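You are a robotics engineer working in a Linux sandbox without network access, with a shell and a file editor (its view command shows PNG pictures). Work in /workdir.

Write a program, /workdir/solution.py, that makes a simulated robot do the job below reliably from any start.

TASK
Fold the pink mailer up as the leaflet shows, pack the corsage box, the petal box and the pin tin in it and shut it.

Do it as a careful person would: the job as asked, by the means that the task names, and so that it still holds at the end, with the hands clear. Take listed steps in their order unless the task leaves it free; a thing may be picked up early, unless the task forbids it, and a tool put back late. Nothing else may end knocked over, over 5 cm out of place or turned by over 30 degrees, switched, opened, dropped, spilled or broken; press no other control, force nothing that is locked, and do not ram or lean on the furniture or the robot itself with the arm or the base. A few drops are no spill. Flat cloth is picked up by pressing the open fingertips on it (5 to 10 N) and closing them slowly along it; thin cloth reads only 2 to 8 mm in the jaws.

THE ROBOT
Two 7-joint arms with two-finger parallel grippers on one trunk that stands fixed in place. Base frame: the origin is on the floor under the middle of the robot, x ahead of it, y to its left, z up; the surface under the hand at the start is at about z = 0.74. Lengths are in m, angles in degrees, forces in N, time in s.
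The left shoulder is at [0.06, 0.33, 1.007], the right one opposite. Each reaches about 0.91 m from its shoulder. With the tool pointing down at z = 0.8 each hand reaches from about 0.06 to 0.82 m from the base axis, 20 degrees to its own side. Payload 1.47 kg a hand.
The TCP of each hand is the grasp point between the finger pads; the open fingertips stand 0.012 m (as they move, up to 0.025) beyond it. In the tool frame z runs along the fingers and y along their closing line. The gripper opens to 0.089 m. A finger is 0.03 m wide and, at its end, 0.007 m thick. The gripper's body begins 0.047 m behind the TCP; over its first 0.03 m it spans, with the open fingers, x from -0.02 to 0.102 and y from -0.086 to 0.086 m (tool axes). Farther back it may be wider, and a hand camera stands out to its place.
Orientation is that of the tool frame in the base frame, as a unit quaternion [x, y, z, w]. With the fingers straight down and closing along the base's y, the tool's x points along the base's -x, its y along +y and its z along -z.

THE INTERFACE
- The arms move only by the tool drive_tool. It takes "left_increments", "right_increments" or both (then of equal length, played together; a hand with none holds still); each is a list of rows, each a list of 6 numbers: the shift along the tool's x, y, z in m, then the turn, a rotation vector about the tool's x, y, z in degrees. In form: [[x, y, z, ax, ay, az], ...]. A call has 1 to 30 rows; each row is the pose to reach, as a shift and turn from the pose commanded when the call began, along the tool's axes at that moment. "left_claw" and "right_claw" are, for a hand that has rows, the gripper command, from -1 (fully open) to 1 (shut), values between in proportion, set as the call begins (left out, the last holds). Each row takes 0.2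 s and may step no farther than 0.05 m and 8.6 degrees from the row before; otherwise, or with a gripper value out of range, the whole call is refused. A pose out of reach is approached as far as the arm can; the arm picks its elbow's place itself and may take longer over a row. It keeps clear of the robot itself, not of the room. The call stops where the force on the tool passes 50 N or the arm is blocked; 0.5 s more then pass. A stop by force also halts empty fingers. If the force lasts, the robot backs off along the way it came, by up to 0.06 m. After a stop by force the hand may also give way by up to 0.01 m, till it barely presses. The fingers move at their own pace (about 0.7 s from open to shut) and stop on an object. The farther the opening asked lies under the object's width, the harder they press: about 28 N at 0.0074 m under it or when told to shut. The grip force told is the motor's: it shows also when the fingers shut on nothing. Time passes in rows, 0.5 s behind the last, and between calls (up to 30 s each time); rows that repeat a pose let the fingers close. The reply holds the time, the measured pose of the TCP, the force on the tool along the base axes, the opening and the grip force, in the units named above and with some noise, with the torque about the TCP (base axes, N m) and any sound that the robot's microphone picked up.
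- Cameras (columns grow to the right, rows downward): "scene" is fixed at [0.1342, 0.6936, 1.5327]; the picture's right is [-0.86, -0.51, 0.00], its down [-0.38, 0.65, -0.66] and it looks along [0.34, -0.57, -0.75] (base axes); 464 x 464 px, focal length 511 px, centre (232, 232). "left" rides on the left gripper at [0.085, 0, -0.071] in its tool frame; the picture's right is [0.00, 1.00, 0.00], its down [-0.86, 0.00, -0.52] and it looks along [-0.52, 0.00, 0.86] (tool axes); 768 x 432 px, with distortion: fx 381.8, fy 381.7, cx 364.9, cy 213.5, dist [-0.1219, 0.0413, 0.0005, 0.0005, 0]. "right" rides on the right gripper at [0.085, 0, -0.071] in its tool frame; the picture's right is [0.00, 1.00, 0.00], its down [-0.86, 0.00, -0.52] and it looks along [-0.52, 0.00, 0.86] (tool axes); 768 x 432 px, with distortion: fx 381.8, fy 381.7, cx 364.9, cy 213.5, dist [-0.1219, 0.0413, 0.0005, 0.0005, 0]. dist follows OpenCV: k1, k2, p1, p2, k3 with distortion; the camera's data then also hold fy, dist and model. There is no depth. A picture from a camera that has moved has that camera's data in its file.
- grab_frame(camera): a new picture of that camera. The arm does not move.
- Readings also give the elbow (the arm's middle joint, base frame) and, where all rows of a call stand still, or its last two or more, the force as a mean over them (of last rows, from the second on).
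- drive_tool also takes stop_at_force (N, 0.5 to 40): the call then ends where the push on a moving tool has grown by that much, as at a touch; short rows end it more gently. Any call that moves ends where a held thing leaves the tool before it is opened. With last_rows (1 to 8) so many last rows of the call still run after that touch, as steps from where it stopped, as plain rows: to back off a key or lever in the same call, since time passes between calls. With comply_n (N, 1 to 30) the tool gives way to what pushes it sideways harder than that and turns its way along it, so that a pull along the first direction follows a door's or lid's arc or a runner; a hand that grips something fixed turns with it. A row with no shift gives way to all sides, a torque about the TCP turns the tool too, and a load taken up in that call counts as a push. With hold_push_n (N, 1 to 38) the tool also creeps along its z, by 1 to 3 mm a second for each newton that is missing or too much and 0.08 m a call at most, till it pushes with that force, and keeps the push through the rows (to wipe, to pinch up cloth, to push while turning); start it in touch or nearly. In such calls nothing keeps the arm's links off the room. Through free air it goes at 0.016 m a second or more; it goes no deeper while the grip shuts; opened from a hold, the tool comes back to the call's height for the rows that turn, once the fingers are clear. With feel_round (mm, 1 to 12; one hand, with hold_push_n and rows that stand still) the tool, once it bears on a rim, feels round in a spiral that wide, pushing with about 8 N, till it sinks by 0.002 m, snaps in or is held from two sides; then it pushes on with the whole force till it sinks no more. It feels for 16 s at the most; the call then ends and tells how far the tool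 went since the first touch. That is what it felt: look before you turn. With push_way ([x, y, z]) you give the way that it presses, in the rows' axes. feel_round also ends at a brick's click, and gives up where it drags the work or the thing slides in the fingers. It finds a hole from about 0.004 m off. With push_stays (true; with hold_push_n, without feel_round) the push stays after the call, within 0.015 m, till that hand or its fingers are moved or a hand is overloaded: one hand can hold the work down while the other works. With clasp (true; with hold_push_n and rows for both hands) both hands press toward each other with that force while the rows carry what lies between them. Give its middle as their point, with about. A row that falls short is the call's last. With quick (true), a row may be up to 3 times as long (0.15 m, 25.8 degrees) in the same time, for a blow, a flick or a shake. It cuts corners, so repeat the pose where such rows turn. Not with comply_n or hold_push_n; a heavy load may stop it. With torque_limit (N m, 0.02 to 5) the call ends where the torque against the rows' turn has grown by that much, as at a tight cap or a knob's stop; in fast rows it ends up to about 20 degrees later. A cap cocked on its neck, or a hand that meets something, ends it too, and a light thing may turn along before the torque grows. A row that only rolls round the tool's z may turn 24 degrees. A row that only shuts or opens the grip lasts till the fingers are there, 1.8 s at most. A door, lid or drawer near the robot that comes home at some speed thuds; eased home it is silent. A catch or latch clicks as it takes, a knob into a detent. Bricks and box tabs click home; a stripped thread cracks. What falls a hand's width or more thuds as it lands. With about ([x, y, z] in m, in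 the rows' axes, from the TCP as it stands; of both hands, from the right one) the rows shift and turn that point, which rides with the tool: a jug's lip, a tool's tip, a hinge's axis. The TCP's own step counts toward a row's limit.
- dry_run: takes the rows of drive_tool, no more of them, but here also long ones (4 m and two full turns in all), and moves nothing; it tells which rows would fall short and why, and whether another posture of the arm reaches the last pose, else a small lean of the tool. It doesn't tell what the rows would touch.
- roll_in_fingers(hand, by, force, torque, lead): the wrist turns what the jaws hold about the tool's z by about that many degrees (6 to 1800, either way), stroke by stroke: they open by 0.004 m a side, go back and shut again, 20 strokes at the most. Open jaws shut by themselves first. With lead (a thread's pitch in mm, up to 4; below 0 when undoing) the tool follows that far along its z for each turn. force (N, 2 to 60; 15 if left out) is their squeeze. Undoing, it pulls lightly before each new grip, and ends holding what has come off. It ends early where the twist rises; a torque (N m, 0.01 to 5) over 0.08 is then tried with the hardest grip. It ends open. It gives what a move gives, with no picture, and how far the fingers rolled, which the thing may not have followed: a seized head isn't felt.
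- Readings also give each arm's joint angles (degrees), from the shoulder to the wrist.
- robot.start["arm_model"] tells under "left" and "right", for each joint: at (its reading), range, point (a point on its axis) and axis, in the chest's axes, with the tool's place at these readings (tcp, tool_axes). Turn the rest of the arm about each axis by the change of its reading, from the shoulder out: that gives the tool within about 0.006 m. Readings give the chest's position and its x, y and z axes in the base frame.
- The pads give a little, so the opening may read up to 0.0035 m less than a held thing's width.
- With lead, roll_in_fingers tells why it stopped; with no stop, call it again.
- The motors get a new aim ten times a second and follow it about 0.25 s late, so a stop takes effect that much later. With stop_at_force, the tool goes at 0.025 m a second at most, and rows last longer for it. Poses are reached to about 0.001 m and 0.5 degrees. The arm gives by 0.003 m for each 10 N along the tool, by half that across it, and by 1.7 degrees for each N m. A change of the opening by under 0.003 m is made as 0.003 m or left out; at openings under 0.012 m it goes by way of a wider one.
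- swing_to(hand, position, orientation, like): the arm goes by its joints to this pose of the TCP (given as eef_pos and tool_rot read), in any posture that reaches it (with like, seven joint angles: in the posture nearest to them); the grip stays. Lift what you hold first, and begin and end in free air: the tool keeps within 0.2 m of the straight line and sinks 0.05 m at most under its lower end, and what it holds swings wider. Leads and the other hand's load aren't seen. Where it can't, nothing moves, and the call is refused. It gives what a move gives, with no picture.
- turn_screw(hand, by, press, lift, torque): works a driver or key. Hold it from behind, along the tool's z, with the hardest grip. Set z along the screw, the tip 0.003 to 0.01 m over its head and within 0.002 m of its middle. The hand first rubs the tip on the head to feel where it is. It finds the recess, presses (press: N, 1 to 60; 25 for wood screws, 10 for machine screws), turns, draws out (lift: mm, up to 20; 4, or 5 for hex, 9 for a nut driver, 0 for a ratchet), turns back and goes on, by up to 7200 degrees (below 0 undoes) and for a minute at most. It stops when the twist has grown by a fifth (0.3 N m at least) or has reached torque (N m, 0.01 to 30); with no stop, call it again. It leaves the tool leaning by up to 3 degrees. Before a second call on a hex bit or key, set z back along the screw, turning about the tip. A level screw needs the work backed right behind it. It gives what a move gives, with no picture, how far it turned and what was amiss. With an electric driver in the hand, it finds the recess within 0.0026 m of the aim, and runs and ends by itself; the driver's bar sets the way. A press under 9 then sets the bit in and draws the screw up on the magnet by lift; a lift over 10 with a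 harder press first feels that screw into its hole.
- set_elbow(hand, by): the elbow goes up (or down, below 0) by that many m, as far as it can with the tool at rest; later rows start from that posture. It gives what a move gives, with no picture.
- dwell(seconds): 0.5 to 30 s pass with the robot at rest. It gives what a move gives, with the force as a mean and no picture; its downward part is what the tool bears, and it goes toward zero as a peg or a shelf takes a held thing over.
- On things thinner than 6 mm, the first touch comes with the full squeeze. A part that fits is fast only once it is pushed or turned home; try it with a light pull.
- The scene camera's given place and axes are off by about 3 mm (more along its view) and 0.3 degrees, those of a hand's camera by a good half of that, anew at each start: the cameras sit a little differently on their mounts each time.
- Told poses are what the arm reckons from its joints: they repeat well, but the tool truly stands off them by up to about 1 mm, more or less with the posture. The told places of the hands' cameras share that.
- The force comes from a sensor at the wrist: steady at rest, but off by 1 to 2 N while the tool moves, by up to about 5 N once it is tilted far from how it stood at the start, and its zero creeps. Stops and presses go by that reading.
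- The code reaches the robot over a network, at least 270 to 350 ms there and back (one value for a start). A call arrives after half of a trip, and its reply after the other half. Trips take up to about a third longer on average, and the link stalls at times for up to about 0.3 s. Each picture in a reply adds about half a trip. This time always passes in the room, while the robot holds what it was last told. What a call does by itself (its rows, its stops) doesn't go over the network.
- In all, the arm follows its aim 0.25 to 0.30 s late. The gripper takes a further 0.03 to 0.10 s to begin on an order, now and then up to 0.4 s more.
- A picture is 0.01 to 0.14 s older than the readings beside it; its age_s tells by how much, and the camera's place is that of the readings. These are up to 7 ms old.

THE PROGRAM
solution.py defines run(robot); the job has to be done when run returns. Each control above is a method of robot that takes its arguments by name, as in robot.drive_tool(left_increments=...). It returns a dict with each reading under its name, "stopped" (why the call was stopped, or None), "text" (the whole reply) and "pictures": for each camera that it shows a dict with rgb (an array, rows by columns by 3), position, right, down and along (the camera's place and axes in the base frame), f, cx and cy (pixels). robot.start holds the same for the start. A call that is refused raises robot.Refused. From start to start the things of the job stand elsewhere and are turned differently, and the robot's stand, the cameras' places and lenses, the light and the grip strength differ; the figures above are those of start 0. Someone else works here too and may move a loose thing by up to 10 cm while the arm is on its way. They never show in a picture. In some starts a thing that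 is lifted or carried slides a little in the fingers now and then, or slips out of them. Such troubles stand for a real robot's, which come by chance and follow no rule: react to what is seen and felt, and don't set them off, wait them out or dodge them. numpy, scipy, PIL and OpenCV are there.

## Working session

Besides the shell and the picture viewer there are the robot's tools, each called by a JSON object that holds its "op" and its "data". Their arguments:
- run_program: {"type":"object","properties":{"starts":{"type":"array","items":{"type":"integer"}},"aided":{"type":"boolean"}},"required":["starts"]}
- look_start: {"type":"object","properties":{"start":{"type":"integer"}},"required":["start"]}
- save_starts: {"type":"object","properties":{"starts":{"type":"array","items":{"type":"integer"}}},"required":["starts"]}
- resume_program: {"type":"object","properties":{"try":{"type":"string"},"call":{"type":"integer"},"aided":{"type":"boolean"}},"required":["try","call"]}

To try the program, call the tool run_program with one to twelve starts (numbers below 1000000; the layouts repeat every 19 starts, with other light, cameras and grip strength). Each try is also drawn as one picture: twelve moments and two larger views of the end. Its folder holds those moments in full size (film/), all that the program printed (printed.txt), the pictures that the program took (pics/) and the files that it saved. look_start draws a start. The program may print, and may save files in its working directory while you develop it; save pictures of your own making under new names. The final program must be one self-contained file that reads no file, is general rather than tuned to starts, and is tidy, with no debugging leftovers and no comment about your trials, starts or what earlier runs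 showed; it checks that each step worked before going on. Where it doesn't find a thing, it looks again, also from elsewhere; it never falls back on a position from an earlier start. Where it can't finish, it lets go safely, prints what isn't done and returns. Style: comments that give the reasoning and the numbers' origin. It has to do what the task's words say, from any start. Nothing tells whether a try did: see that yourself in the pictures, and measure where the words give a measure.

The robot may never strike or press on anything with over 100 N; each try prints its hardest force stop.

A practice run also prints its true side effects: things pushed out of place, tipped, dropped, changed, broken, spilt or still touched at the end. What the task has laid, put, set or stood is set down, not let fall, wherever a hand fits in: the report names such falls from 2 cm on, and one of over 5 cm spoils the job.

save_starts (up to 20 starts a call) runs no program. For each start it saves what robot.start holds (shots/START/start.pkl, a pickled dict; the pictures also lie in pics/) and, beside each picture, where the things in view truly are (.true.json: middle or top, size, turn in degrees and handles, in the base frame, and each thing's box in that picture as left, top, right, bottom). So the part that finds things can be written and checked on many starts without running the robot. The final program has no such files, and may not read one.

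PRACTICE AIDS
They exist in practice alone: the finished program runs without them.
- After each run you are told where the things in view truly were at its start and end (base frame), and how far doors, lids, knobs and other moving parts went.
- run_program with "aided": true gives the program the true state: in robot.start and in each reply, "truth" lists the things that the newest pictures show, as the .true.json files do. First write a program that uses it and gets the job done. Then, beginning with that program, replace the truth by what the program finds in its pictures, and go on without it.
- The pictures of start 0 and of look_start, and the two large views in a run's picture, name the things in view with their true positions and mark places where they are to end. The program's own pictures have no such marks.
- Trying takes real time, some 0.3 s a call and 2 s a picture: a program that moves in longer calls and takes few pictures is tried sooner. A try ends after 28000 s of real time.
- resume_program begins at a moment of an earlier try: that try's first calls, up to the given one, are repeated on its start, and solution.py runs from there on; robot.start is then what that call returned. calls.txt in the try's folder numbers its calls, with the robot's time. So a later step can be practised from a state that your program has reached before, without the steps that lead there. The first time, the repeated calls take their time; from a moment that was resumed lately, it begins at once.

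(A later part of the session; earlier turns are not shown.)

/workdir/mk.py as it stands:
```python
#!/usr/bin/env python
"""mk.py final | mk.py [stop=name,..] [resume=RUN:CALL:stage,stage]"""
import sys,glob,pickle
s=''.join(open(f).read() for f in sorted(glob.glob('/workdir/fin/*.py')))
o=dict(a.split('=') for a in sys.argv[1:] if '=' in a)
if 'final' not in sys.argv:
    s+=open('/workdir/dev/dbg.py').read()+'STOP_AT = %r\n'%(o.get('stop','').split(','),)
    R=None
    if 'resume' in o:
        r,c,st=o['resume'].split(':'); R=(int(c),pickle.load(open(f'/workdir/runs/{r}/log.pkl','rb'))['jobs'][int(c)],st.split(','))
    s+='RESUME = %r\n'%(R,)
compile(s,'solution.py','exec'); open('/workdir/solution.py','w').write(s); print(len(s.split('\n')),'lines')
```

```bash
cd /workdir && python mk.py final && wc solution.py && sed -n 1,440p solution.py
```

```text
1829 lines
 1828 11772 87029 solution.py
import math
import re

import cv2
import numpy as np
from scipy.spatial.transform import Rotation as Rot

TABLE = 0.74                       # height of the table top (task text)
HAND = {1: 'left', -1: 'right'}    # a side is +1 for left and -1 for right, as y is
SIDE = {1: 'L', -1: 'R'}


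# ---------------------------------------------------------------- geometry

def V(*a):
    return np.array(a, float)


def cs(degrees):
    return V(math.cos(math.radians(degrees)), math.sin(math.radians(degrees)))


def spin(axis, degrees):
    return cv2.Rodrigues(np.asarray(axis, float) * math.radians(degrees))[0]


def wrap(degrees, period=360):
    return (degrees + period / 2) % period - period / 2


def turn_between(A, B):
    return math.degrees(math.acos(min(1, max(-1, (np.trace(A.T @ B) - 1) / 2))))


def tip_z(opening):
    """How far the fingertips stand beyond the TCP: they swing on 55 mm links,
    from 0.012 m when open to 0.025 m when shut."""
    return math.sqrt(0.055 ** 2 - (opening / 2 - 0.009) ** 2) - 0.0299


TIP = (0, 0, tip_z(0))


class Pose:
    """A tool pose: the point `at` (tool axes) lies at p, the camera side heads
    to az, and the wrist leans from the upright by `lean` degrees along x, y."""

    def __init__(self, p, az, lean=(0, 0), at=(0, 0, 0)):
        self.p, self.az, self.lean, self.at = V(*p), float(az), V(*lean), V(*at)
        self.R = spin((-lean[1], lean[0], 0), 1) @ spin((0, 0, 1), az) @ np.diag([1., -1, -1])
        self.tcp = self.p - self.R @ self.at

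    @staticmethod
    def of(tcp, R, az_near):
        up = -R[:, 2]
        s = math.hypot(up[0], up[1])
        lean = up[:2] / max(s, 1e-9) * math.degrees(math.atan2(s, up[2]))
        x = spin((-lean[1], lean[0], 0), -1) @ R[:, 0]
        return Pose(tcp, az_near + wrap(math.degrees(math.atan2(x[1], x[0])) - az_near), lean)

    def put(self, p, at):
        return Pose(p, self.az, self.lean, at)

    def about(self, at):
        return self.put(self.tcp + self.R @ V(*at), at)

    def moved(self, d):
        return self.put(self.p + V(*d), self.at)

    def up(self, d):
        return self.moved((0, 0, d))

    def back(self, d):
        return self.moved(-d * self.R[:, 2])

    def toward(self, b, s):
        a = self.about(b.at)
        return Pose(a.p + s * (b.p - a.p), a.az + s * (b.az - a.az), a.lean + s * (b.lean - a.lean), b.at)

    def turned(self, axis, degrees, point):
        Q = spin(axis, degrees)
        return Pose.of(point + Q @ (self.tcp - point), Q @ self.R, self.az + degrees * axis[2]).about(self.at)


class Frame:
    """Axes on the table. The mailer's: origin under the middle of its floor,
    x toward the lid, y to the left."""

    def __init__(self, x, y, psi):
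        self.o, self.psi, self.R = V(x, y, TABLE), psi, spin((0, 0, 1), psi)

    def pt(self, *p):
        return self.o + self.R @ V(*p)

    def vec(self, *d):
        return self.R @ V(*d)

    def local(self, p):
        return (np.asarray(p) - self.o) @ self.R

    def pose(self, p, az, lean=(0, 0), at=(0, 0, 0)):
        return Pose(self.pt(*p), az + self.psi, self.R[:2, :2] @ V(*lean), at)

    def gap(self, other):
        """How far the two frames differ at the box's ends, 0.1 m from the middle."""
        return np.linalg.norm(self.o - other.o) + 0.1 * math.radians(abs(wrap(self.psi - other.psi)))


# ---------------------------------------------------------------- the mailer as a model

CARD = 0.003                       # thickness; the hinges lie in its middle
LID_HINGE = V(0.0635, 0, 0.0645)   # in the mailer's axes, with the back wall up


class Panel:
    """One convex panel, given in mm as it lies in the flat blank."""

    def __init__(self, parent, hinge, axis, outline):
        self.parent, self.axis = parent, axis
        self.hinge = V(*hinge, 1.5) / 1000
        c = np.array(outline, float) / 1000
        e = np.roll(c, -1, 0) - c
        n = np.c_[e[:, 1], -e[:, 0]] / np.linalg.norm(e, axis=1)[:, None]
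        self.corners, self.normals = c, n * np.sign((c[0] - c.mean(0)) @ n[0])
        self.limits = (c * self.normals).sum(1)

    def holds(self, xy):
        return (xy @ self.normals.T <= self.limits).all(1)


def build_blank():
    """The panels, parents first. An angle is 0 when flat and 90 when folded up.
    The outlines are measured on pictures of the blank."""
    def rect(x0, x1, y0, y1):
        return [(x0, y0), (x1, y0), (x1, y1), (x0, y1)]

    flap = [(244.5, 87.7), (284, 87.7), (293, 83.5), (299, 77), (302.3, 67)]
    ear = [(64.5, 99.9), (64.5, 157.7), (107.5, 157.7), (121, 133), (123.3, 99.9)]
    wing = [(239, 92), (220, 146.4), (177, 146.4), (159, 134.8), (141, 119.7), (131, 105), (126.5, 92)]
    P = {'floor': Panel(None, (0, 0), None, rect(-61.5, 61.5, -103.2, 103.2)),
         'front': Panel('floor', (-61.5, 0), (0, 1, 0), rect(-125, -61.5, -99.9, 99.9)),
         'back': Panel('floor', (61.5, 0), (0, -1, 0), rect(61.5, 124.5, -99.9, 99.9)),
         'lid': Panel('back', (124.5, 0), (0, -1, 0), rect(124.5, 244.5, -92.5, 92.5)),
         'flap': Panel('lid', (244.5, 0), (0, -1, 0), flap + [(x, -y) for x, y in flap[::-1]])}
    for s, n in SIDE.items():
        for name, parent, y0, outline in (
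                ('front ear', 'front', 99.9, [(-x, y) for x, y in ear]),
                ('back ear', 'back', 99.9, ear),
                ('outer', 'floor', 103.2, rect(-63.4, 63.4, 103.2, 166.3)),
                ('top', n + ' outer', 166.3, rect(-59.2, 59.2, 166.3, 173.1)),
                ('inner', n + ' top', 173.1, [(-59.2, 173.1), (59.2, 173.1), (56.3, 234.7), (-56.3, 234.7)]),
                ('wing', 'lid', 92, wing)):
            P[n + ' ' + name] = Panel(parent, (0, s * y0), (s, 0, 0), [(x, s * y) for x, y in outline])

    # Every 4 mm along each outline: the point, its outward normal, and whether
    # it is a cut edge (those show the flutes in black and white) or a fold.
    for name, p in P.items():
        xy, out = [], []
        for a, b, n in zip(p.corners, np.roll(p.corners, -1, 0), p.normals):
            k = max(1, round(np.linalg.norm(b - a) / 0.004))
            xy += [a + (b - a) * (i + 0.5) / k for i in range(k)]
            out += [n] * k
        xy, out = np.array(xy), np.array(out)
        keep = np.hypot(xy[:, 0] + 0.125, xy[:, 1]) > 0.013           # not the thumb notch
        keep &= (abs(xy[:, 1]) < 0.234) | (abs(abs(xy[:, 0]) - 0.032) > 0.012)   # nor the tabs
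        p.rim, p.out = xy[keep], out[keep]
        p.cut = ~np.any([q.holds(p.rim + 0.0005 * p.out) for q in P.values() if q is not p], 0)
    return P


PANELS = build_blank()
BLANK = np.concatenate([p.rim for p in PANELS.values()])


def place(state):
    """Rotation and shift of each panel for a state: x, y, psi and hinge angles."""
    out = {'floor': (spin((0, 0, 1), state['psi']), V(state['x'], state['y'], TABLE))}
    for name, p in PANELS.items():
        if p.parent:
            R, t = out[p.parent]
            Q = spin(p.axis, state.get(name, 0))
            out[name] = R @ Q, R @ (p.hinge - Q @ p.hinge) + t
    return out


def faces(state):
    """Both faces of every panel, as polygons in the base frame."""
    return [np.c_[PANELS[n].corners, np.full(len(PANELS[n].corners), z)] @ R.T + t
            for n, (R, t) in place(state).items() for z in (0, CARD)]


def first_hit(placed, eye, rays):
    """Depth at which each ray meets the mailer, inf where it misses."""
    depth = np.full(len(rays), np.inf)
    for name, (R, t) in placed.items():
        o, d = (eye - t) @ R, rays @ R
        s = ((CARD if o[2] > CARD / 2 else 0) - o[2]) / np.where(abs(d[:, 2]) < 1e-9, 1e-9, d[:, 2])
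        hit = (s > 0) & (s < depth) & PANELS[name].holds(o[:2] + s[:, None] * d[:, :2])
        depth[hit] = s[hit]
    return depth


# ---------------------------------------------------------------- pictures

def chroma(rgb):
    """log(r/g), log(b/g) and log brightness: shade leaves the first two alone,
    and a colour cast only adds a constant to them."""
    L = np.log(cv2.GaussianBlur(rgb.astype(np.float32), (0, 0), 0.7) + 4)
    return L[..., 0] - L[..., 1], L[..., 2] - L[..., 1], L.mean(-1)


def gripper_parts(pose, opening):
    """Corner points of the two fingers and of the body, a little enlarged."""
    def block(*levels):
        return np.array([(x, y, z) for z, xs, ys in levels for x in xs for y in ys]) @ pose.R.T + pose.tcp

    tip, w, x = tip_z(opening) + 0.002, opening / 2, (-0.017, 0.017)
    return [block((tip, x, s * V(w - 0.002, w + 0.009)), (tip - 0.012, x, s * V(w - 0.002, w + 0.016)),
                  (tip - 0.055, x, s * V(w - 0.002, w + 0.027))) for s in HAND] + [
        block((-0.035, (-0.028, 0.028), (-0.065, 0.065)), (-0.25, (-0.05, 0.05), (-0.055, 0.055)))]


class View:
    """A picture without its distortion, with colours taken relative to the wood.
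    `mount` corrects the camera's told place (m) and axes (degrees), in its own axes."""

    def __init__(self, picture, mount, wood=None, blocks=()):
        self.mount = mount
        self.f, self.c = V(picture['f'], picture.get('fy', picture['f'])), V(picture['cx'], picture['cy'])
        self.rgb = np.ascontiguousarray(picture['rgb'])
        if picture.get('dist') is not None:
            K = np.array([[self.f[0], 0, self.c[0]], [0, self.f[1], self.c[1]], [0, 0, 1]])
            self.rgb = cv2.undistort(self.rgb, K, V(*picture['dist']))
        self.told_eye = V(*picture['position'])
        self.told_axes = np.array([picture[k] for k in ('right', 'down', 'along')], float).T
        self.size = V(*self.rgb.shape[1::-1])
        self.free = np.ones(self.rgb.shape[:2], np.float32)      # 0 where a gripper hides the view
        for points in blocks:
            uv, depth = self.project(points)
            if depth.min() > 0.02:
                cv2.fillConvexPoly(self.free, cv2.convexHull(np.round(uv).astype(np.int32)), 0)
        colours = chroma(self.rgb)
        self.wood_colour = self.table_colour(colours) if wood is None else wood
        self.a, self.b, self.light = (c - float(w) for c, w in zip(colours, self.wood_colour))
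        self.pink, self.wood, self.card = self.materials()

    def materials(self):
        """How pink and how wooden each pixel is, and a score for its being of the mailer.
        Against the wood at (0, 0), pink lies at (0.12, 0.33) and white or grey at (-0.18, 0.28)."""
        a, b = self.a, self.b
        pink = np.minimum.reduce([(b + 0.4 * a) / 0.34, (a + 0.17) / 0.28, (a + 0.64 * b) / 0.33])
        # The lamp's sheen on the wood adds white, and brightness with it.
        sheen = np.clip((0.28 * b - 0.18 * a) / 0.11, 0, np.clip(self.light + 0.1, 0, 0.5))
        wood = 1.6 - np.hypot(a + 0.18 * sheen, b - 0.28 * sheen) / 0.11
        # Where red is at the camera's limit, only b tells anything, and pink fades to white.
        full = cv2.GaussianBlur(self.rgb[..., 0], (0, 0), 0.7) > 245
        faded = np.where(full, np.maximum(pink, np.minimum((b - 0.14) / 0.24, 0.75)), pink)
        wood = np.where(full & (a < 0), (0.29 - b) / 0.08, wood)
        lit = np.clip((self.light + 2.1) / 0.4, 0, 1) * self.free
        pink, faded, wood = (np.clip(layer, 0, 1) * lit for layer in (pink, faded, wood))
        # The robot is white too, so white speaks for the mailer only where even the wood is at that limit.
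        glaring = (full & (b < 0.2)).mean() > 0.02
        return faded, wood, (faded if glaring else pink) - 0.6 * wood - 0.25 * self.free

    def table_colour(self, colours):
        """The wood is the yellowest of the large patches on the table in front of the robot."""
        x, y = np.meshgrid(np.linspace(0.33, 0.68, 60), np.linspace(-0.45, 0.6, 150))
        uv, depth = self.project(np.c_[x.ravel(), y.ravel(), np.full(x.size, TABLE)])
        u, v = np.round(uv[self.inside(uv) & (depth > 0.02)]).astype(int).T
        c = np.stack([layer[v, u] for layer in colours], 1)[self.free[v, u] > 0]
        middle = np.median(c[c[:, 1] <= np.percentile(c[:, 1], 20)], 0)
        for _ in range(3):
            middle = np.median(c[np.linalg.norm(c[:, :2] - middle[:2], axis=1) < 0.12], 0)
        return middle

    @property
    def eye(self):
        return self.told_eye + self.told_axes @ self.mount[:3]

    @property
    def axes(self):
        return self.told_axes @ spin(self.mount[3:], 1)

    def project(self, points):
        q = (points - self.eye) @ self.axes
        return self.c + self.f * q[..., :2] / np.maximum(q[..., 2:], 0.01), q[..., 2]

    def rays(self, uv):
        return np.c_[(uv - self.c) / self.f, np.ones(len(uv))] @ self.axes.T

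    def on_plane(self, uv, z):
        d = self.rays(np.atleast_2d(uv))
        return self.eye + d * ((z - self.eye[2]) / d[:, 2:])

    def inside(self, uv, margin=0):
        return ((uv >= margin) & (uv <= self.size - 1 - margin)).all(-1)

    def sample(self, layer, uv):
        uv = uv.astype(np.float32)
        return cv2.remap(layer, uv[..., 0], uv[..., 1], cv2.INTER_LINEAR, borderMode=cv2.BORDER_REPLICATE)

    def outline(self, polygons, shrink=1):
        """Mask of what the polygons cover, in a picture `shrink` times smaller."""
        mask = np.zeros((int(self.size[1]) // shrink, int(self.size[0]) // shrink), np.uint8)
        uv, depth = self.project(np.concatenate(polygons))
        uv = np.round(np.clip((uv + 0.5) / shrink - 0.5, -4000, 4000) * 16).astype(np.int32)
        ends = np.cumsum([len(p) for p in polygons])
        for i, j in zip(np.r_[0, ends], ends):
            if depth[i:j].min() > 0.02:
                cv2.fillConvexPoly(mask, uv[i:j], 1, shift=4)
        return mask


def area_score(views, layers, polygons, shrink):
    """Sum of each view's layer over what the polygons cover."""
    return sum(float((layer * v.outline(polygons, shrink)).sum()) for v, layer in zip(views, layers))


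def shrunk(layer, shrink):
    h, w = layer.shape[0] // shrink, layer.shape[1] // shrink
    return cv2.resize(layer[:h * shrink, :w * shrink], (w, h), interpolation=cv2.INTER_AREA)


def climb(score, state, steps, halvings):
    """Pattern search: step along each unknown while that raises the score."""
    best, steps = score(state), dict(steps)
    for _ in range(halvings + 1):
        for _ in range(12):
            before = best
            for key, d in steps.items():
                for trial in ({**state, key: state.get(key, 0) + d}, {**state, key: state.get(key, 0) - d}):
                    s = score(trial)
                    if s > best:
                        best, state = s, trial
                        break
            if best == before:
                break
        steps = {k: d / 2 for k, d in steps.items()}
    return state, best


def rim_points(view, state):
    """The outline points at which this view should show pink giving way to something else."""
    placed, rows = place(state), []
    for i, (name, (R, t)) in enumerate(placed.items()):
        p, eye = PANELS[name], (view.eye - t) @ R
        z = CARD if eye[2] > CARD / 2 else 0
        rim, out = np.c_[p.rim, np.full(len(p.rim), z)], np.c_[p.out, np.zeros(len(p.rim))]
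        along = np.c_[-p.out[:, 1], p.out[:, 0], np.zeros(len(p.rim))]
        (uv, depth), (ua, _), (uo, _), (ub, _) = (
            view.project(q @ R.T + t) for q in (rim, rim + 0.001 * along, rim + 0.001 * out, rim + V(0, 0, CARD - 2 * z)))
        n = (ua - uv)[:, ::-1] * (1, -1)
        n /= np.linalg.norm(n, axis=1)[:, None] + 1e-9
        n *= np.sign(((uo - uv) * n).sum(1))[:, None]
        stripe = p.cut & (((ub - uv) * n).sum(1) > 3.5)
        ok = (depth > 0.04) & view.inside(uv, 5)
        rows.append(np.c_[np.full(len(uv), i), rim, uv, n, depth, stripe][ok])
    rows = np.concatenate(rows)
    if not len(rows):
        return (), (), (), ()
    uv, n, depth, stripe = rows[:, 4:6], rows[:, 6:8], rows[:, 8], rows[:, 9] > 0
    here, within, near, beyond = first_hit(
        placed, view.eye, view.rays(np.concatenate([uv + k * n for k in (0, -4, 2.5, 6)]))).reshape(4, -1)
    ok = (here > depth - 0.001) & np.isfinite(within) & (stripe | (np.isinf(near) & np.isinf(beyond)))
    ok &= view.sample(view.free, uv[:, None] + V(-4, 0, 5)[:, None] * n[:, None]).min(1) > 0.9
    return rows[ok, 0].astype(int), rows[ok, 1:4], uv[ok], n[ok]


def find_edges(view, uv, n, reach):
    """Offset along each normal of the nearest clear step down from pink, and whether there is one."""
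    k = np.arange(-reach - 3, reach + 4)
    p = view.sample(view.pink, uv[:, None] + k[:, None] * n[:, None])
    m = len(k)
    step = (p[:, :m - 5] + p[:, 1:m - 4]) / 2 - (p[:, 3:m - 2] + p[:, 4:m - 1]) / 2
    at = k[2:m - 3]
    best = np.argmax(step * np.exp(-0.5 * (at / reach) ** 2), 1)
    i = np.arange(len(uv))
    fall = np.maximum(np.stack([p[i, best + j] - p[i, best + j + 1] for j in range(4)], 1), 0)
    return at[best] + fall @ V(-1.5, -0.5, 0.5, 1.5) / (fall.sum(1) + 1e-6), step[i, best] > 0.28


def agreement(views, state):
    """Edge points of the model that the pictures confirm, less half of those they don't."""
    total = 0
    for v in views:
        _, _, uv, n = rim_points(v, state)
        if len(uv):
            offset, found = find_edges(v, uv, n, 4)
            total += (1.5 * found * np.exp(-(offset / 3) ** 2) - 0.5).sum()
    return total


def fit_edges(views, state, spread, mounts=()):
    """Least squares on the pink edges. `spread` gives the unknowns and how far each may be off;
    the camera mounts given are solved for as well. Returns the state, the standard
    error of each unknown, and the share and count of edge points that agree."""
    keys = list(spread)
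    sigma = np.r_[list(spread.values()), [0.003, 0.003, 0.003, 0.3, 0.3, 0.3] * len(mounts)]
    x0 = np.concatenate([[state.get(k, 0) for k in keys], *mounts])
    x, state = x0.copy(), dict(state)

    def apply(x):
        state.update(zip(keys, x))
        for j, m in enumerate(mounts):
            m[:] = x[len(keys) + 6 * j:][:6]
        return np.array([np.c_[R, t] for R, t in place(state).values()])

    for reach in (16, 12, 8, 5, 4, 3):
        points = []
        for v in views:
            panel, local, uv, n = rim_points(v, state)
            if len(uv):
                offset, found = find_edges(v, uv, n, reach)
                points.append((v, panel, np.c_[local, np.ones(len(uv))], uv + offset[:, None] * n, n, found))
        if not points:
            return state, dict(spread), 0.0, 0

        def misfit(x):
            T = apply(x)
            return np.concatenate([((v.project(np.einsum('nij,nj->ni', T[panel], local))[0] - goal) * n).sum(1)
                                   for v, panel, local, goal, n, _ in points])

        found = np.concatenate([p[5] for p in points])
        r = misfit(x)
        J = np.stack([(misfit(x + 0.01 * sigma * e) - r) / 0.01 for e in np.eye(len(x))], 1)
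        d = np.zeros(len(x))
        for scale in (1, 0.5, 0.3):
            # Neighbouring points err alike, so ten of them count as one measurement of a pixel.
            w = 0.1 * found / (1 + ((r + J @ d) / (scale * reach)) ** 2) ** 2
            H = J.T @ (w[:, None] * J) + np.eye(len(x))
            d = -np.linalg.solve(H, J.T @ (w * r) + (x - x0) / sigma)
        x = x + d * sigma
        agree = found & (abs(misfit(x)) < 3)
    errors = dict(zip(keys, np.sqrt(np.diag(np.linalg.inv(H))) * sigma))
    return state, errors, float(agree.mean()), int(agree.sum())


# ---------------------------------------------------------------- finding things

def sweep(low, high, *hinges):
```

```bash
cd /workdir && sed -n 440,1025p solution.py
```

```text
def sweep(low, high, *hinges):
    """For each hinge, the angles at which to try it."""
    return [[{name: angle} for angle in range(low, high, 4)] for name in hinges]


def find_mailer(views, state, spread, sweeps=()):
    """Fits the model from the expected state, and again after a search on areas that reaches
    much farther. The alternatives in each of the `sweeps` are then tried, so that a fold
    that failed is seen as it is. Returns state, errors, share that agrees, count."""
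    layers = [shrunk(v.card, 4) for v in views]
    steps = {k: 0.04 if k in ('x', 'y') else 12 for k, d in spread.items() if k in ('x', 'y', 'psi') or d > 6}
    rough, _ = climb(lambda s: area_score(views, layers, faces(s), 4), state, steps, 3)
    fit = max((fit_edges(views, s, spread) for s in (state, rough)), key=lambda f: agreement(views, f[0]))
    state = fit[0]
    for changes in sweeps:
        best = max(({**state, **change} for change in changes), key=lambda s: agreement(views, s))
        if agreement(views, best) > agreement(views, state) + 2:      # two points may agree by chance
            state = best
    if state is not fit[0]:
        fit = max(fit, fit_edges(views, state, spread), key=lambda f: agreement(views, f[0]))
    return fit


def search_mailer(views, state):
    """A rough place for the mailer, in its present shape, anywhere within reach."""
    layers = [shrunk(v.card, 8) for v in views]

    def score(s):
        return area_score(views, layers, faces(s), 8)

    grid = [{**state, 'x': x, 'y': y, 'psi': psi} for x in np.arange(0.3, 0.65, 0.08)
            for y in np.arange(-0.1, 0.45, 0.08) for psi in range(-90, 91, 30)]
    seeds = sorted(grid, key=score)[-6:]
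    return max((climb(score, s, {'x': 0.03, 'y': 0.03, 'psi': 12}, 2) for s in seeds), key=lambda r: r[1])[0]


def table_edge(views, y):
    """The table's front edge near y as a Frame on it, from where the wood ends; None if unseen."""
    xs, ys = np.arange(0.14, 0.42, 0.001), y + np.arange(-0.3, 0.3, 0.005)
    X, Y = np.meshgrid(xs, ys)
    points = []
    for v in views:
        uv, depth = v.project(np.stack([X, Y, np.full(X.shape, TABLE)], -1))
        seen = v.inside(uv, 2) & (depth > 0.02) & (v.sample(v.free, uv) > 0.9)
        top = v.sample(v.wood * (v.light > -0.75).astype(np.float32), uv)
        rest = np.maximum(top, v.sample(v.pink * (v.light > -0.4).astype(np.float32), uv))
        for row_y, t, r, ok in zip(ys, top, rest, seen):
            # wood for 8 mm behind the edge, neither wood nor card for 15 mm before it
            rises = [i for i in np.flatnonzero((t[1:] > 0.5) & (t[:-1] <= 0.5)) if 18 <= i < len(xs) - 10
                     and ok[i - 18:i + 10].all() and t[i + 2:i + 10].mean() > 0.7 and r[i - 17:i - 2].mean() < 0.25]
            if rises:
                i = rises[0]
                points.append((xs[i] + 0.001 * (0.5 - t[i]) / (t[i + 1] - t[i]), row_y - y))
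    if len(points) < 25:
        return None
    x, dy = np.array(points).T
    line = V(0, np.median(x))
    for band in (0.02, 0.006, 0.003):
        near = abs(x - np.polyval(line, dy)) < band
        if near.sum() < 20:
            return None
        line = np.polyfit(dy[near], x[near], 1)
    return Frame(line[1], y, -math.degrees(math.atan(line[0])))


GROUND = TABLE + 0.0045    # things lie on the board (6 mm) or on the box's floor (3 mm)


class Item:
    """Something to pack: its size, its colour against the wood, and its place in the box."""

    def __init__(self, size, colour, y, lean, round_=False):
        (self.length, self.width, self.height), self.colour, self.y, self.lean = size, colour, y, lean
        self.round = round_
        if round_:
            self.base = np.array([cs(a) * self.width / 2 for a in range(0, 360, 20)])
        else:
            self.base = np.array([(1, 1), (1, -1), (-1, -1), (-1, 1)]) * V(self.length, self.width) / 2

    def faces(self, state):
        xy = self.base @ spin((0, 0, 1), state['psi'])[:2, :2].T + (state['x'], state['y'])
        low, high = (np.c_[xy, np.full(len(xy), GROUND + z)] for z in (0, self.height))
        return [high] + [np.array([low[i - 1], low[i], high[i], high[i - 1]]) for i in range(len(xy))]

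    def mask(self, view, free):
        """Its colour, with the print on it filled in."""
        found = self.colour(view.a * free, view.b * free, view.light).astype(np.uint8)
        found = cv2.morphologyEx(found, cv2.MORPH_OPEN, np.ones((2, 2), np.uint8))
        return cv2.morphologyEx(found, cv2.MORPH_CLOSE, np.ones((5, 5), np.uint8))


def is_white(a, b, light):
    return (a < -0.06) & (a + b > 0.02) & (light > -0.5)


def is_red(a, b, light):
    """Dark red lies at a = 0.7. Its gold border and its sheen, at 0.4, are taken in from there."""
    reddish = (a > 0.31) & (light > -2.2)
    labels = cv2.connectedComponents(reddish.astype(np.uint8))[1]
    return np.isin(labels, labels[reddish & (a > 0.55)])


def is_green(a, b, light):
    """The tin is glossy, and pales to (-0.26, 0.2) where it mirrors the lamp."""
    return (a < -0.14) & (a + b < 0.02) & (light > -2.2)


# In the order of packing. They lie side by side within 0.077 m of the middle,
# since the lid's wings come down beside them. The outer two go in with the wrist
# leaning toward the middle, which keeps the knuckles off the side walls.
ITEMS = {'corsage box': Item((0.08, 0.05, 0.02), is_white, -0.048, 8),
         'petal box': Item((0.075, 0.045, 0.018), is_red, 0.054, -12),
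         'pin tin': Item((0.045, 0.045, 0.017), is_green, 0.004, 0, round_=True)}


def find_item(view, item, mailer, around=(0.45, 0), within=0.5):
    """Where the item lies in the area given, or None. 'match' is the overlap of its top with its colour
    patch, 'whole' whether most of that is in sight, and 'near' whether the camera is within 0.5 m.
    The mailer's walls are left out, since their shade is reddish and their cut edges are white."""
    free = view.free > 0
    if mailer:
        free &= cv2.dilate(view.outline(faces(mailer)[2:]), np.ones((9, 9), np.uint8)) == 0
    count, labels, stats, middles = cv2.connectedComponentsWithStats(item.mask(view, free))
    found = []
    for k in np.flatnonzero(stats[1:, cv2.CC_STAT_AREA] > 40) + 1:
        p = view.on_plane(middles[k], GROUND + item.height)[0]
        if not 0.15 < p[0] < 0.8 or np.linalg.norm(p[:2] - around) > within or view.project(p)[1] < 0.03:
            continue
        patch = np.zeros(labels.shape, np.uint8)
        cv2.fillConvexPoly(patch, cv2.convexHull(cv2.findNonZero((labels == k).astype(np.uint8))), 1)
        patch, state = (patch > 0) & free, {'x': p[0], 'y': p[1], 'psi': 0}
        if not 0.3 < patch.sum() / (view.outline(item.faces(state)).sum() + 1) < 2:
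            continue

        def match(s):
            """Its sides take on the colour of what they face, so they count neither way."""
            top, body = (view.outline(item.faces(s)[:n]) > 0 for n in (1, None))
            return np.count_nonzero(top & patch) / (np.count_nonzero(top & free | patch & ~body) + 1)

        steps = {'x': 0.004, 'y': 0.004}
        if not item.round:
            state = max(({**state, 'psi': a} for a in range(0, 180, 15)), key=match)
            steps['psi'] = 6
        state, overlap = climb(match, state, steps, 3)
        if overlap > 0.7:
            top = item.faces(state)[0]
            whole = view.inside(view.project(top)[0]).all() and free[view.outline([top]) > 0].mean() > 0.7
            found.append({**state, 'match': overlap, 'whole': whole, 'near': view.project(p)[1] < 0.5})
    return max(found, key=lambda f: f['match'] + 0.2 * f['whole'], default=None)


# ---------------------------------------------------------------- the arms

class Hitch(Exception):
    """A step did not go as planned; the hands are to be cleared and the step tried again."""


class Slip(Hitch):
    """The robot reports that what a hand held has left it."""


class GiveUp(Exception):
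    """The job can't be finished."""


def shoulder(s):
    return V(0.06, 0.33 * s, 1.007)


def heading_from(s, p):
    """Heading of a point from this side's shoulder; the wrist turns about 175 degrees either way of it."""
    x, y, _ = p - shoulder(s)
    return math.degrees(math.atan2(y, x))


def beyond_reach(s, p):
    """How far a point lies outside of what an upright tool reaches with the elbow still bent."""
    return np.linalg.norm((p - shoulder(s))[:2]) - 0.66


class Linkage:
    """The robot's own model of an arm, used to foresee and to choose where the elbow goes."""

    def __init__(self, model, side):
        self.model, self.side = {k: np.array(v, float) for k, v in model.items()}, side

    def stand(self, angles):
        """Each joint's point and axis, the TCP and the tool's axes."""
        m, R, t, points, axes = self.model, np.eye(3), V(0, 0, shoulder(1)[2]), [], []
        for point, axis, change in zip(m['point'], m['axis'], angles - m['at']):
            points.append(R @ point + t)
            axes.append(R @ axis)
            Q = spin(axis, change)
            R, t = R @ Q, t + R @ (point - Q @ point)
        return np.array(points), np.array(axes), R @ m['tcp'] + t, R @ m['tool_axes'].T

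    def inward(self, angles):
        """How far the elbow is turned from its highest place toward the other arm."""
        points = self.stand(angles)[0]
        axis, elbow = points[4] - points[0], points[3] - points[0]
        across = np.cross(axis, (0, 0, 1))
        up = np.cross(across, axis) / np.linalg.norm(axis)
        return self.side * math.degrees(math.atan2(elbow @ across, elbow @ up))

    def step(self, angles, pose, inward=None):
        """One step toward a pose with the least turning of the joints, which is how the arm follows its rows."""
        points, axes, tcp, R = self.stand(angles)
        J = np.c_[np.cross(axes, tcp - points), axes].T
        error = np.r_[pose.tcp - tcp, cv2.Rodrigues(pose.R @ R.T)[0].ravel()]
        if inward is not None:
            now = self.inward(angles)
            J = np.vstack([J, [self.inward(angles + e) - now for e in np.eye(7)]])
            error = np.r_[error, math.radians(inward - now)]
        change = np.degrees(J.T @ np.linalg.solve(J @ J.T + 1e-4 * np.eye(len(J)), error))
        return angles + change * min(1, 20 / (abs(change).max() + 1e-9))

    def elbows(self, angles, rows):
        """Where the elbow will be after each row."""
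        for row in rows:
            for _ in range(3):
                angles = self.step(angles, row)
            yield self.stand(angles)[0][3]

    def posture(self, pose, inward, near):
        """Joint angles for a pose. Of the shoulder's two ways to stand alike, that which is
        nearer to the angles given is taken, unless it is near the joints' ends at 175 degrees."""
        s, heading = self.side, heading_from(self.side, pose.tcp)
        angles = V(-s * heading, 20, 0, 110, 0, 80, s * (pose.az - heading))
        for part in np.r_[np.linspace(0, 1, 10), np.ones(10)]:
            angles = self.step(angles, Pose(pose.p, pose.az, part * pose.lean, pose.at), part * inward)
        ways = [np.r_[wrap(angles[:3] * (1, k, 1) + V(90, 0, 90) * (1 - k)), angles[3:]] for k in (1, -1)]
        return min(ways, key=lambda q: abs(q - near).max() + 1000 * max(0, abs(q[:3]).max() - 135))


ELBOW_Y = -0.375   # the room's wall stands as near as y = -0.52, and the arm is 0.12 m thick on that side
INWARD = {1: 0, -1: 40}    # the right arm reaches across; its elbow turned in keeps its wrist bent


class Arms:
    """Moves the tools along poses in the base frame. Everything is keyed by side."""

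    def __init__(self, robot):
        self.robot, self.last, self.aim, self.clicks = robot, robot.start, {}, 0
        self.linkage = {s: Linkage(robot.start['arm_model'][HAND[s]], s) for s in HAND}
        for s in HAND:
            self.sync(s)

    def read(self, s, what):
        return np.array(self.last[HAND[s] + '_' + what], float)

    def opening(self, s):
        return float(self.read(s, 'opening'))

    def push(self, s):
        """Upward force on the tool."""
        return self.read(s, 'force')[2]

    def pose(self, s):
        p = self.read(s, 'eef_pos')
        near = self.aim[s].az if s in self.aim else heading_from(s, p) + s * self.read(s, 'joint angles')[6]
        return Pose.of(p, Rot.from_quat(self.read(s, 'tool_rot')).as_matrix(), near)

    def sync(self, s):
        """Rows count from the commanded pose, which a stop resets to the measured one."""
        self.aim[s] = self.pose(s).about(self.aim[s].at if s in self.aim else (0, 0, 0))

    def call(self, control, **arguments):
        try:
            self.last = getattr(self.robot, control)(**arguments)
        except self.robot.Refused as refusal:
            raise Hitch('%s was refused: %s' % (control, refusal))
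        self.clicks += sum(line.count('click') for line in self.last['text'].split('\n') if line.startswith('heard'))

    def line(self, start, poses, step=0.04, turn=8.0):
        """Rows from start through the poses, none longer than step (m) and turn (degrees)."""
        rows = []
        for a, b in zip([start, *poses], poses):
            n = max(1, math.ceil(np.linalg.norm(b.tcp - a.tcp) / step), math.ceil(abs(b.az - a.az) / turn))
            while True:
                part = [a.toward(b, k / n) for k in range(n + 1)]
                if all(np.linalg.norm(u.tcp - v.tcp) <= step + 1e-6 and turn_between(u.R, v.R) <= turn + 1e-3
                       for u, v in zip(part, part[1:])):
                    break
                n += 1
            rows += part[1:]
        return rows

    def rows_clear_of_wall(self, rows):
        """How many of these rows the right arm can play before its elbow nears the room's wall.
        If that is none, the elbow is first turned up, which brings it back over the shoulder."""
        def count():
            limit = min(ELBOW_Y, self.read(-1, 'elbow')[1] - 0.005)
            elbows = self.linkage[-1].elbows(self.read(-1, 'joint angles'), rows)
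            return next((i for i, elbow in enumerate(elbows) if elbow[1] < limit), len(rows))

        if count() < min(3, len(rows)):
            self.call('set_elbow', hand='right', by=0.3)
            if self.last['stopped'] or 'out of reach' in self.last['text']:
                self.sync(-1)
        return max(count(), 2)

    def play(self, paths, openings=None, touch=None, **options):
        """Plays each hand's rows together. Returns whether the touch asked for was felt."""
        n = max(map(len, paths.values()))
        paths, misses = {s: list(rows) + [rows[-1]] * (n - len(rows)) for s, rows in paths.items()}, 0
        while any(paths.values()):
            n = self.rows_clear_of_wall(paths[-1][:30]) if -1 in paths else 30
            arguments = {'stop_at_force': touch} if touch else dict(options)
            for s, rows in paths.items():
                c = self.aim[s]
                arguments[HAND[s] + '_increments'] = [
                    np.r_[(b.tcp - c.tcp) @ c.R, Rot.from_matrix(c.R.T @ b.R).as_rotvec(degrees=True)].tolist()
                    for b in rows[:n]]
                if openings and s in openings:
                    arguments[HAND[s] + '_claw'] = float(np.clip(1 - 2 * openings[s] / 0.0889, -1, 1))
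            self.call('drive_tool', **arguments)
            stop = self.last['stopped'] or ''
            short = re.search(r'out of reach.*?row (\d+).*', self.last['text'])
            row = re.search(r'row (\d+)', stop) or short
            n = int(row.group(1)) if row else n
            asked = {s: rows[:n][-1] for s, rows in paths.items()}
            self.aim.update(asked)
            paths = {s: rows[n:] for s, rows in paths.items()}
            if not stop and not short:
                continue
            for s in paths:
                self.sync(s)
            if 'as much as was asked' in stop:
                return True
            if stop:
                raise (Slip if 'left the tool' in stop else Hitch)(stop)
            # A row missed by a hair does no harm: go on from where the arm got to.
            misses += 1
            if misses > 3 or any(np.linalg.norm(self.aim[s].tcp - asked[s].tcp) > 0.012 for s in paths):
                raise Hitch(short.group(0))
            paths = {s: [self.aim[s].toward(row, 0.5) for row in rows[:1]] + rows for s, rows in paths.items()}
        return False

    def go(self, s, *poses, step=0.04, turn=8.0, opening=None, touch=None):
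        return self.play({s: self.line(self.aim[s], poses, step, turn)},
                         None if opening is None else {s: opening}, touch)

    def both(self, left, right, step=0.04, openings=None):
        self.play({1: self.line(self.aim[1], left, step), -1: self.line(self.aim[-1], right, step)}, openings)

    def grip(self, s, opening, pose=None):
        """Sets the opening and waits for it. Narrowing on a fold lets the card slide
        between the pads, which the robot takes for a loss; nothing is lost then."""
        for _ in range(3):
            try:
                self.play({s: self.line(self.aim[s], [pose]) + [pose] * 2 if pose else [self.aim[s]]}, {s: opening})
                break
            except Slip:
                continue
        return self.opening(s)

    def pinch(self, s, what):
        """Shuts on one layer of card, which reads 3 mm less the give of the pads."""
        if not 0.0012 < self.grip(s, 0) < 0.0055:
            raise Hitch('the fingers did not find the %s' % what)

    def release(self, s, opening, *away, step=0.04):
        """Opens, gives the fingers 0.8 s, then leaves."""
        try:
            self.play({s: [self.aim[s]] * 4 + self.line(self.aim[s], away, step)}, {s: opening})
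        except Slip:
            self.go(s, *away, step=step, opening=opening)

    def swing(self, s, pose, centre=False, inward=INWARD):
        """Goes to a pose in free air by the joints, which also sets the posture:
        the one nearest to the present, or else to the middle of the joints' ranges."""
        like = self.linkage[s].posture(pose, inward[s], 0 if centre else self.read(s, 'joint angles'))
        self.call('swing_to', hand=HAND[s], position=pose.tcp.tolist(),
                  orientation=Rot.from_matrix(pose.R).as_quat().tolist(), like=np.clip(like, -175, 175).tolist())
        self.aim[s] = pose
        self.sync(s)
        if self.last['stopped']:
            raise Hitch(self.last['stopped'])

    def swings_straight(self, s, pose):
        """Whether a swing to this pose keeps the fingertips within 0.035 m of the straight way."""
        linkage, start = self.linkage[s], self.read(s, 'joint angles')
        end = linkage.posture(pose, INWARD[s], start)
        way = np.linspace(self.aim[s].about(TIP).p, pose.about(TIP).p, 30)
        tips = (tcp + R @ TIP for _, _, tcp, R in map(linkage.stand, np.linspace(start, end, 7)))
        return all(np.linalg.norm(way - tip, axis=1).min() < 0.035 for tip in tips)

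    def unwind(self, s):
        """From move to move the elbow wanders and the joints wind up, so the posture is set anew."""
        linkage, angles, P = self.linkage[s], self.read(s, 'joint angles'), self.aim[s]
        if abs(linkage.inward(angles) - INWARD[s]) > 12 or abs(linkage.posture(P, INWARD[s], angles) - angles).max() > 60:
            (self.swing if self.swings_straight(s, P) else self.swing_over)(s, P)

    def swing_over(self, s, pose):
        """A swing may stray sideways but sinks 0.05 m at most, so it is safe from 0.33 m above the table."""
        def high(P):
            return P.up(max(0, TABLE + 0.33 - P.tcp[2]))

        (self.swing if self.swings_straight(s, high(self.aim[s])) else self.go)(s, high(self.aim[s]))
        self.swing(s, high(pose))
        self.go(s, pose)

    def travel(self, s, pose):
        """A move through free air. Along rows the elbow drifts outward as the hand rises, so a swing is better.
        Nor do rows serve a wrist that is straight or bent backward: it would run into its stop."""
        if self.swings_straight(s, pose):
            self.swing(s, pose)
        elif self.read(s, 'joint angles')[5] > 10:
            self.go(s, pose)
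        else:
            self.swing_over(s, pose)


# ---------------------------------------------------------------- looking, holding, trying again

WORK_Y = 0.2


def watch_pose(M, s, lean=55):
    """Out of the way at the box's side, with the box in the hand's camera, and not too near the shoulder."""
    P = M.pose((-0.02, 0.24 * s, 0.21), -90 * s, (0, lean * s))
    return P.moved((max(0, 0.41 - P.p[0]), 0, 0))


def hold_pose(M, s):
    """Pinching the front wall from above, leaning out so that the other hand has room."""
    return M.pose((-0.0615, 0.056 * s, 0.052), -90 * s, (0, 35 * s))


class Job(Arms):
    """The arms together with what is known of the scene."""

    def __init__(self, robot):
        super().__init__(robot)
        self.mounts = {camera: np.zeros(6) for camera in robot.start['pictures']}
        self.woods, self.calibrated = {}, False
        self.state = {}       # the mailer: x, y, psi and the angles of the hinges worked so far
        self.things = {}      # where each thing to pack was last seen
        self.edge = None      # the table's front edge
        self.station = None   # where the mailer is to stand for the work in hand
        self.tabs = {1: 0, -1: 0}   # clicks heard from each side wall's two tabs
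        self.locked = set()   # the hinges that those tabs hold at 90 degrees
        self.holder = None    # the hand that has the front wall

    @property
    def box(self):
        return Frame(self.state['x'], self.state['y'], self.state['psi'])

    def angle(self, name):
        return self.state.get(name, 0)

    @property
    def lid_angle(self):
        """Against the table: 90 upright, 180 shut."""
        return self.angle('back') + self.angle('lid')

    def view(self, camera, reply=None):
        picture = (reply or self.robot.grab_frame(camera=camera))['pictures'][camera]
        blocks = [part for s in HAND for part in gripper_parts(self.pose(s), self.opening(s))]
        view = View(picture, self.mounts[camera], self.woods.get(camera), blocks)
        self.woods[camera] = view.wood_colour
        return view

    def fit(self, views, expect=None, sweeps=(), least=0.5):
        """Updates the mailer's state if the pictures pin it down to 3 mm and
        confirm the `least` share of its outline; tells whether they did."""
        guess = {**self.state, **(expect or {})}
        unsure = [*(expect or ()), *(k for changes in sweeps for k in changes[0])]
        spread = {**{k: 4 for k in guess if k not in self.locked}, **dict.fromkeys(unsure, 12), 'x': 0.02, 'y': 0.02, 'psi': 6}
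        state, errors, share, count = find_mailer(views, guess, spread, sweeps)
        if share < least or count < 50 or max(errors['x'], errors['y']) > 0.003:
            return False
        self.state = state
        return True

    def look(self, expect=None, sweeps=()):
        """Measures the mailer with both hands' cameras. `expect` gives what the last moves should
        have changed, `sweeps` what else may have come of them."""
        for s in HAND:
            if s != self.holder:
                self.unwind(s)
                self.sync(s)
        if not self.fit([self.view(HAND[s]) for s in HAND], expect, sweeps):
            self.state.update(expect or {})
            raise Hitch('the mailer is not seen as expected')
        return self.box

    def relocate(self):
        """Finds the mailer wherever it is and however its folds stand, from more than one place."""
        sweeps = sweep(-60, 110, *(k for k in PANELS if k in self.state and k not in self.locked))
        for shift in ((0, 0, 0.03), (0.05, 0.03, 0.07), (-0.03, -0.03, 0.05)):
            views = [self.view(camera) for camera in self.mounts]
            self.state = search_mailer(views, self.state)
            M = Frame(self.state['x'], self.state['y'], 0)
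            for s in HAND:
                self.unwind(s)
            self.both(*([watch_pose(M, s).moved(shift)] for s in HAND))
            if self.fit([self.view(HAND[s]) for s in HAND], sweeps=sweeps):
                return
        raise GiveUp('the mailer can no longer be made out')

    def park(self, s):
        self.travel(s, watch_pose(self.box, s))

    def hold(self, s, press=0.003, grasp=hold_pose):
        """Takes the front wall with this hand, pressing the box lightly onto the table, and parks the other.
        The pinch squares the box to the hand, so the frame returned is exact along x."""
        if self.holder != s:
            self.let_go()
            for _ in range(3):
                M = self.box
                self.play({s: self.line(self.aim[s], [hold_pose(M, s).up(0.13)]),
                           -s: self.line(self.aim[-s], [watch_pose(M, -s)])}, {s: 0.04})
                if self.look().gap(M) < 0.025:
                    break
            P = grasp(self.box, s)
            self.go(s, P.up(0.05))
            self.go(s, P, step=0.012)
            self.pinch(s, 'front wall')
            self.holder = s
        self.go(s, grasp(self.box, s).up(-press))
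        return self.box

    def let_go(self):
        if self.holder:
            s, self.holder = self.holder, None
            P = self.aim[s].up(0.003)
            self.go(s, P)
            self.release(s, 0.03, P.up(0.11))

    def choose_station(self, x, outline, turn=0):
        """Both arms work best with the mailer at y = 0.2. It goes farther left, turning by `turn` degrees a metre,
        where its outline would come within 0.085 m of a thing: the board reaches 0.071 m from those on it."""
        y = WORK_Y
        for name, f in self.things.items():
            if f['y'] < WORK_Y and not is_inside(self, name):
                left = 0.085 ** 2 - (x + outline[:, 0] - f['x']) ** 2
                y = max([y, *(f['y'] - outline[left > 0, 1] + np.sqrt(left[left > 0]))])
        self.station = Frame(x, y, turn * (y - WORK_Y))
        return self.station

    def drag(self, s):
        """Slides the box by its front wall to its station, by the way that is farthest from the things."""
        if self.station.gap(self.box) > 0.012:
            (x0, y0, _), (x, y, _), psi = self.hold(s, press=0).o, self.station.o, self.station.psi
            corner = Frame(x0, y, psi) if y > y0 else Frame(x, y0, psi)
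            self.go(s, hold_pose(corner, s), hold_pose(self.station, s), step=0.012, turn=3)
            self.state.update(x=x, y=y, psi=psi)
            self.let_go()

    def clear(self):
        """Lets go of everything and raises both hands out of the work. A lifted blank is set down first."""
        holder, self.holder = self.holder, None
        for s in sorted(HAND, key=lambda s: (s == holder, -self.aim[s].tcp[2])):
            self.sync(s)
            if s == holder and self.aim[s].tcp[2] > TABLE + 0.07:
                self.go(s, self.aim[s].up(TABLE + 0.05 - self.aim[s].tcp[2]), step=0.015)
            self.grip(s, min(0.085, self.opening(s) + 0.012))
            # Along the fingers if that is free, else straight up, else away from the other arm.
            for out in (self.aim[s].back(0.05), self.aim[s].up(0.05), self.aim[s].moved((0.03, 0.04 * s, 0.03))):
                try:
                    self.go(s, out, out.up(max(0.02, TABLE + 0.24 - out.tcp[2])), step=0.015)
                    break
                except Hitch:
                    continue

    def achieve(self, what, done, action, *arguments, tries=4):
        """Repeats an action until `done` says so. After a hitch the hands are cleared and the mailer is found anew."""
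        lost = False
        for left in range(tries, -1, -1):
            try:
                if lost:
                    self.clear()
                    self.relocate()
                lost = False
                if done():
                    return
                if left:
                    action(self, *arguments)
            except Hitch as hitch:
                print('%s: %s; looking again' % (what, hitch))
                lost = True
        raise GiveUp(what + ' did not work')


# ---------------------------------------------------------------- the flat blank
```

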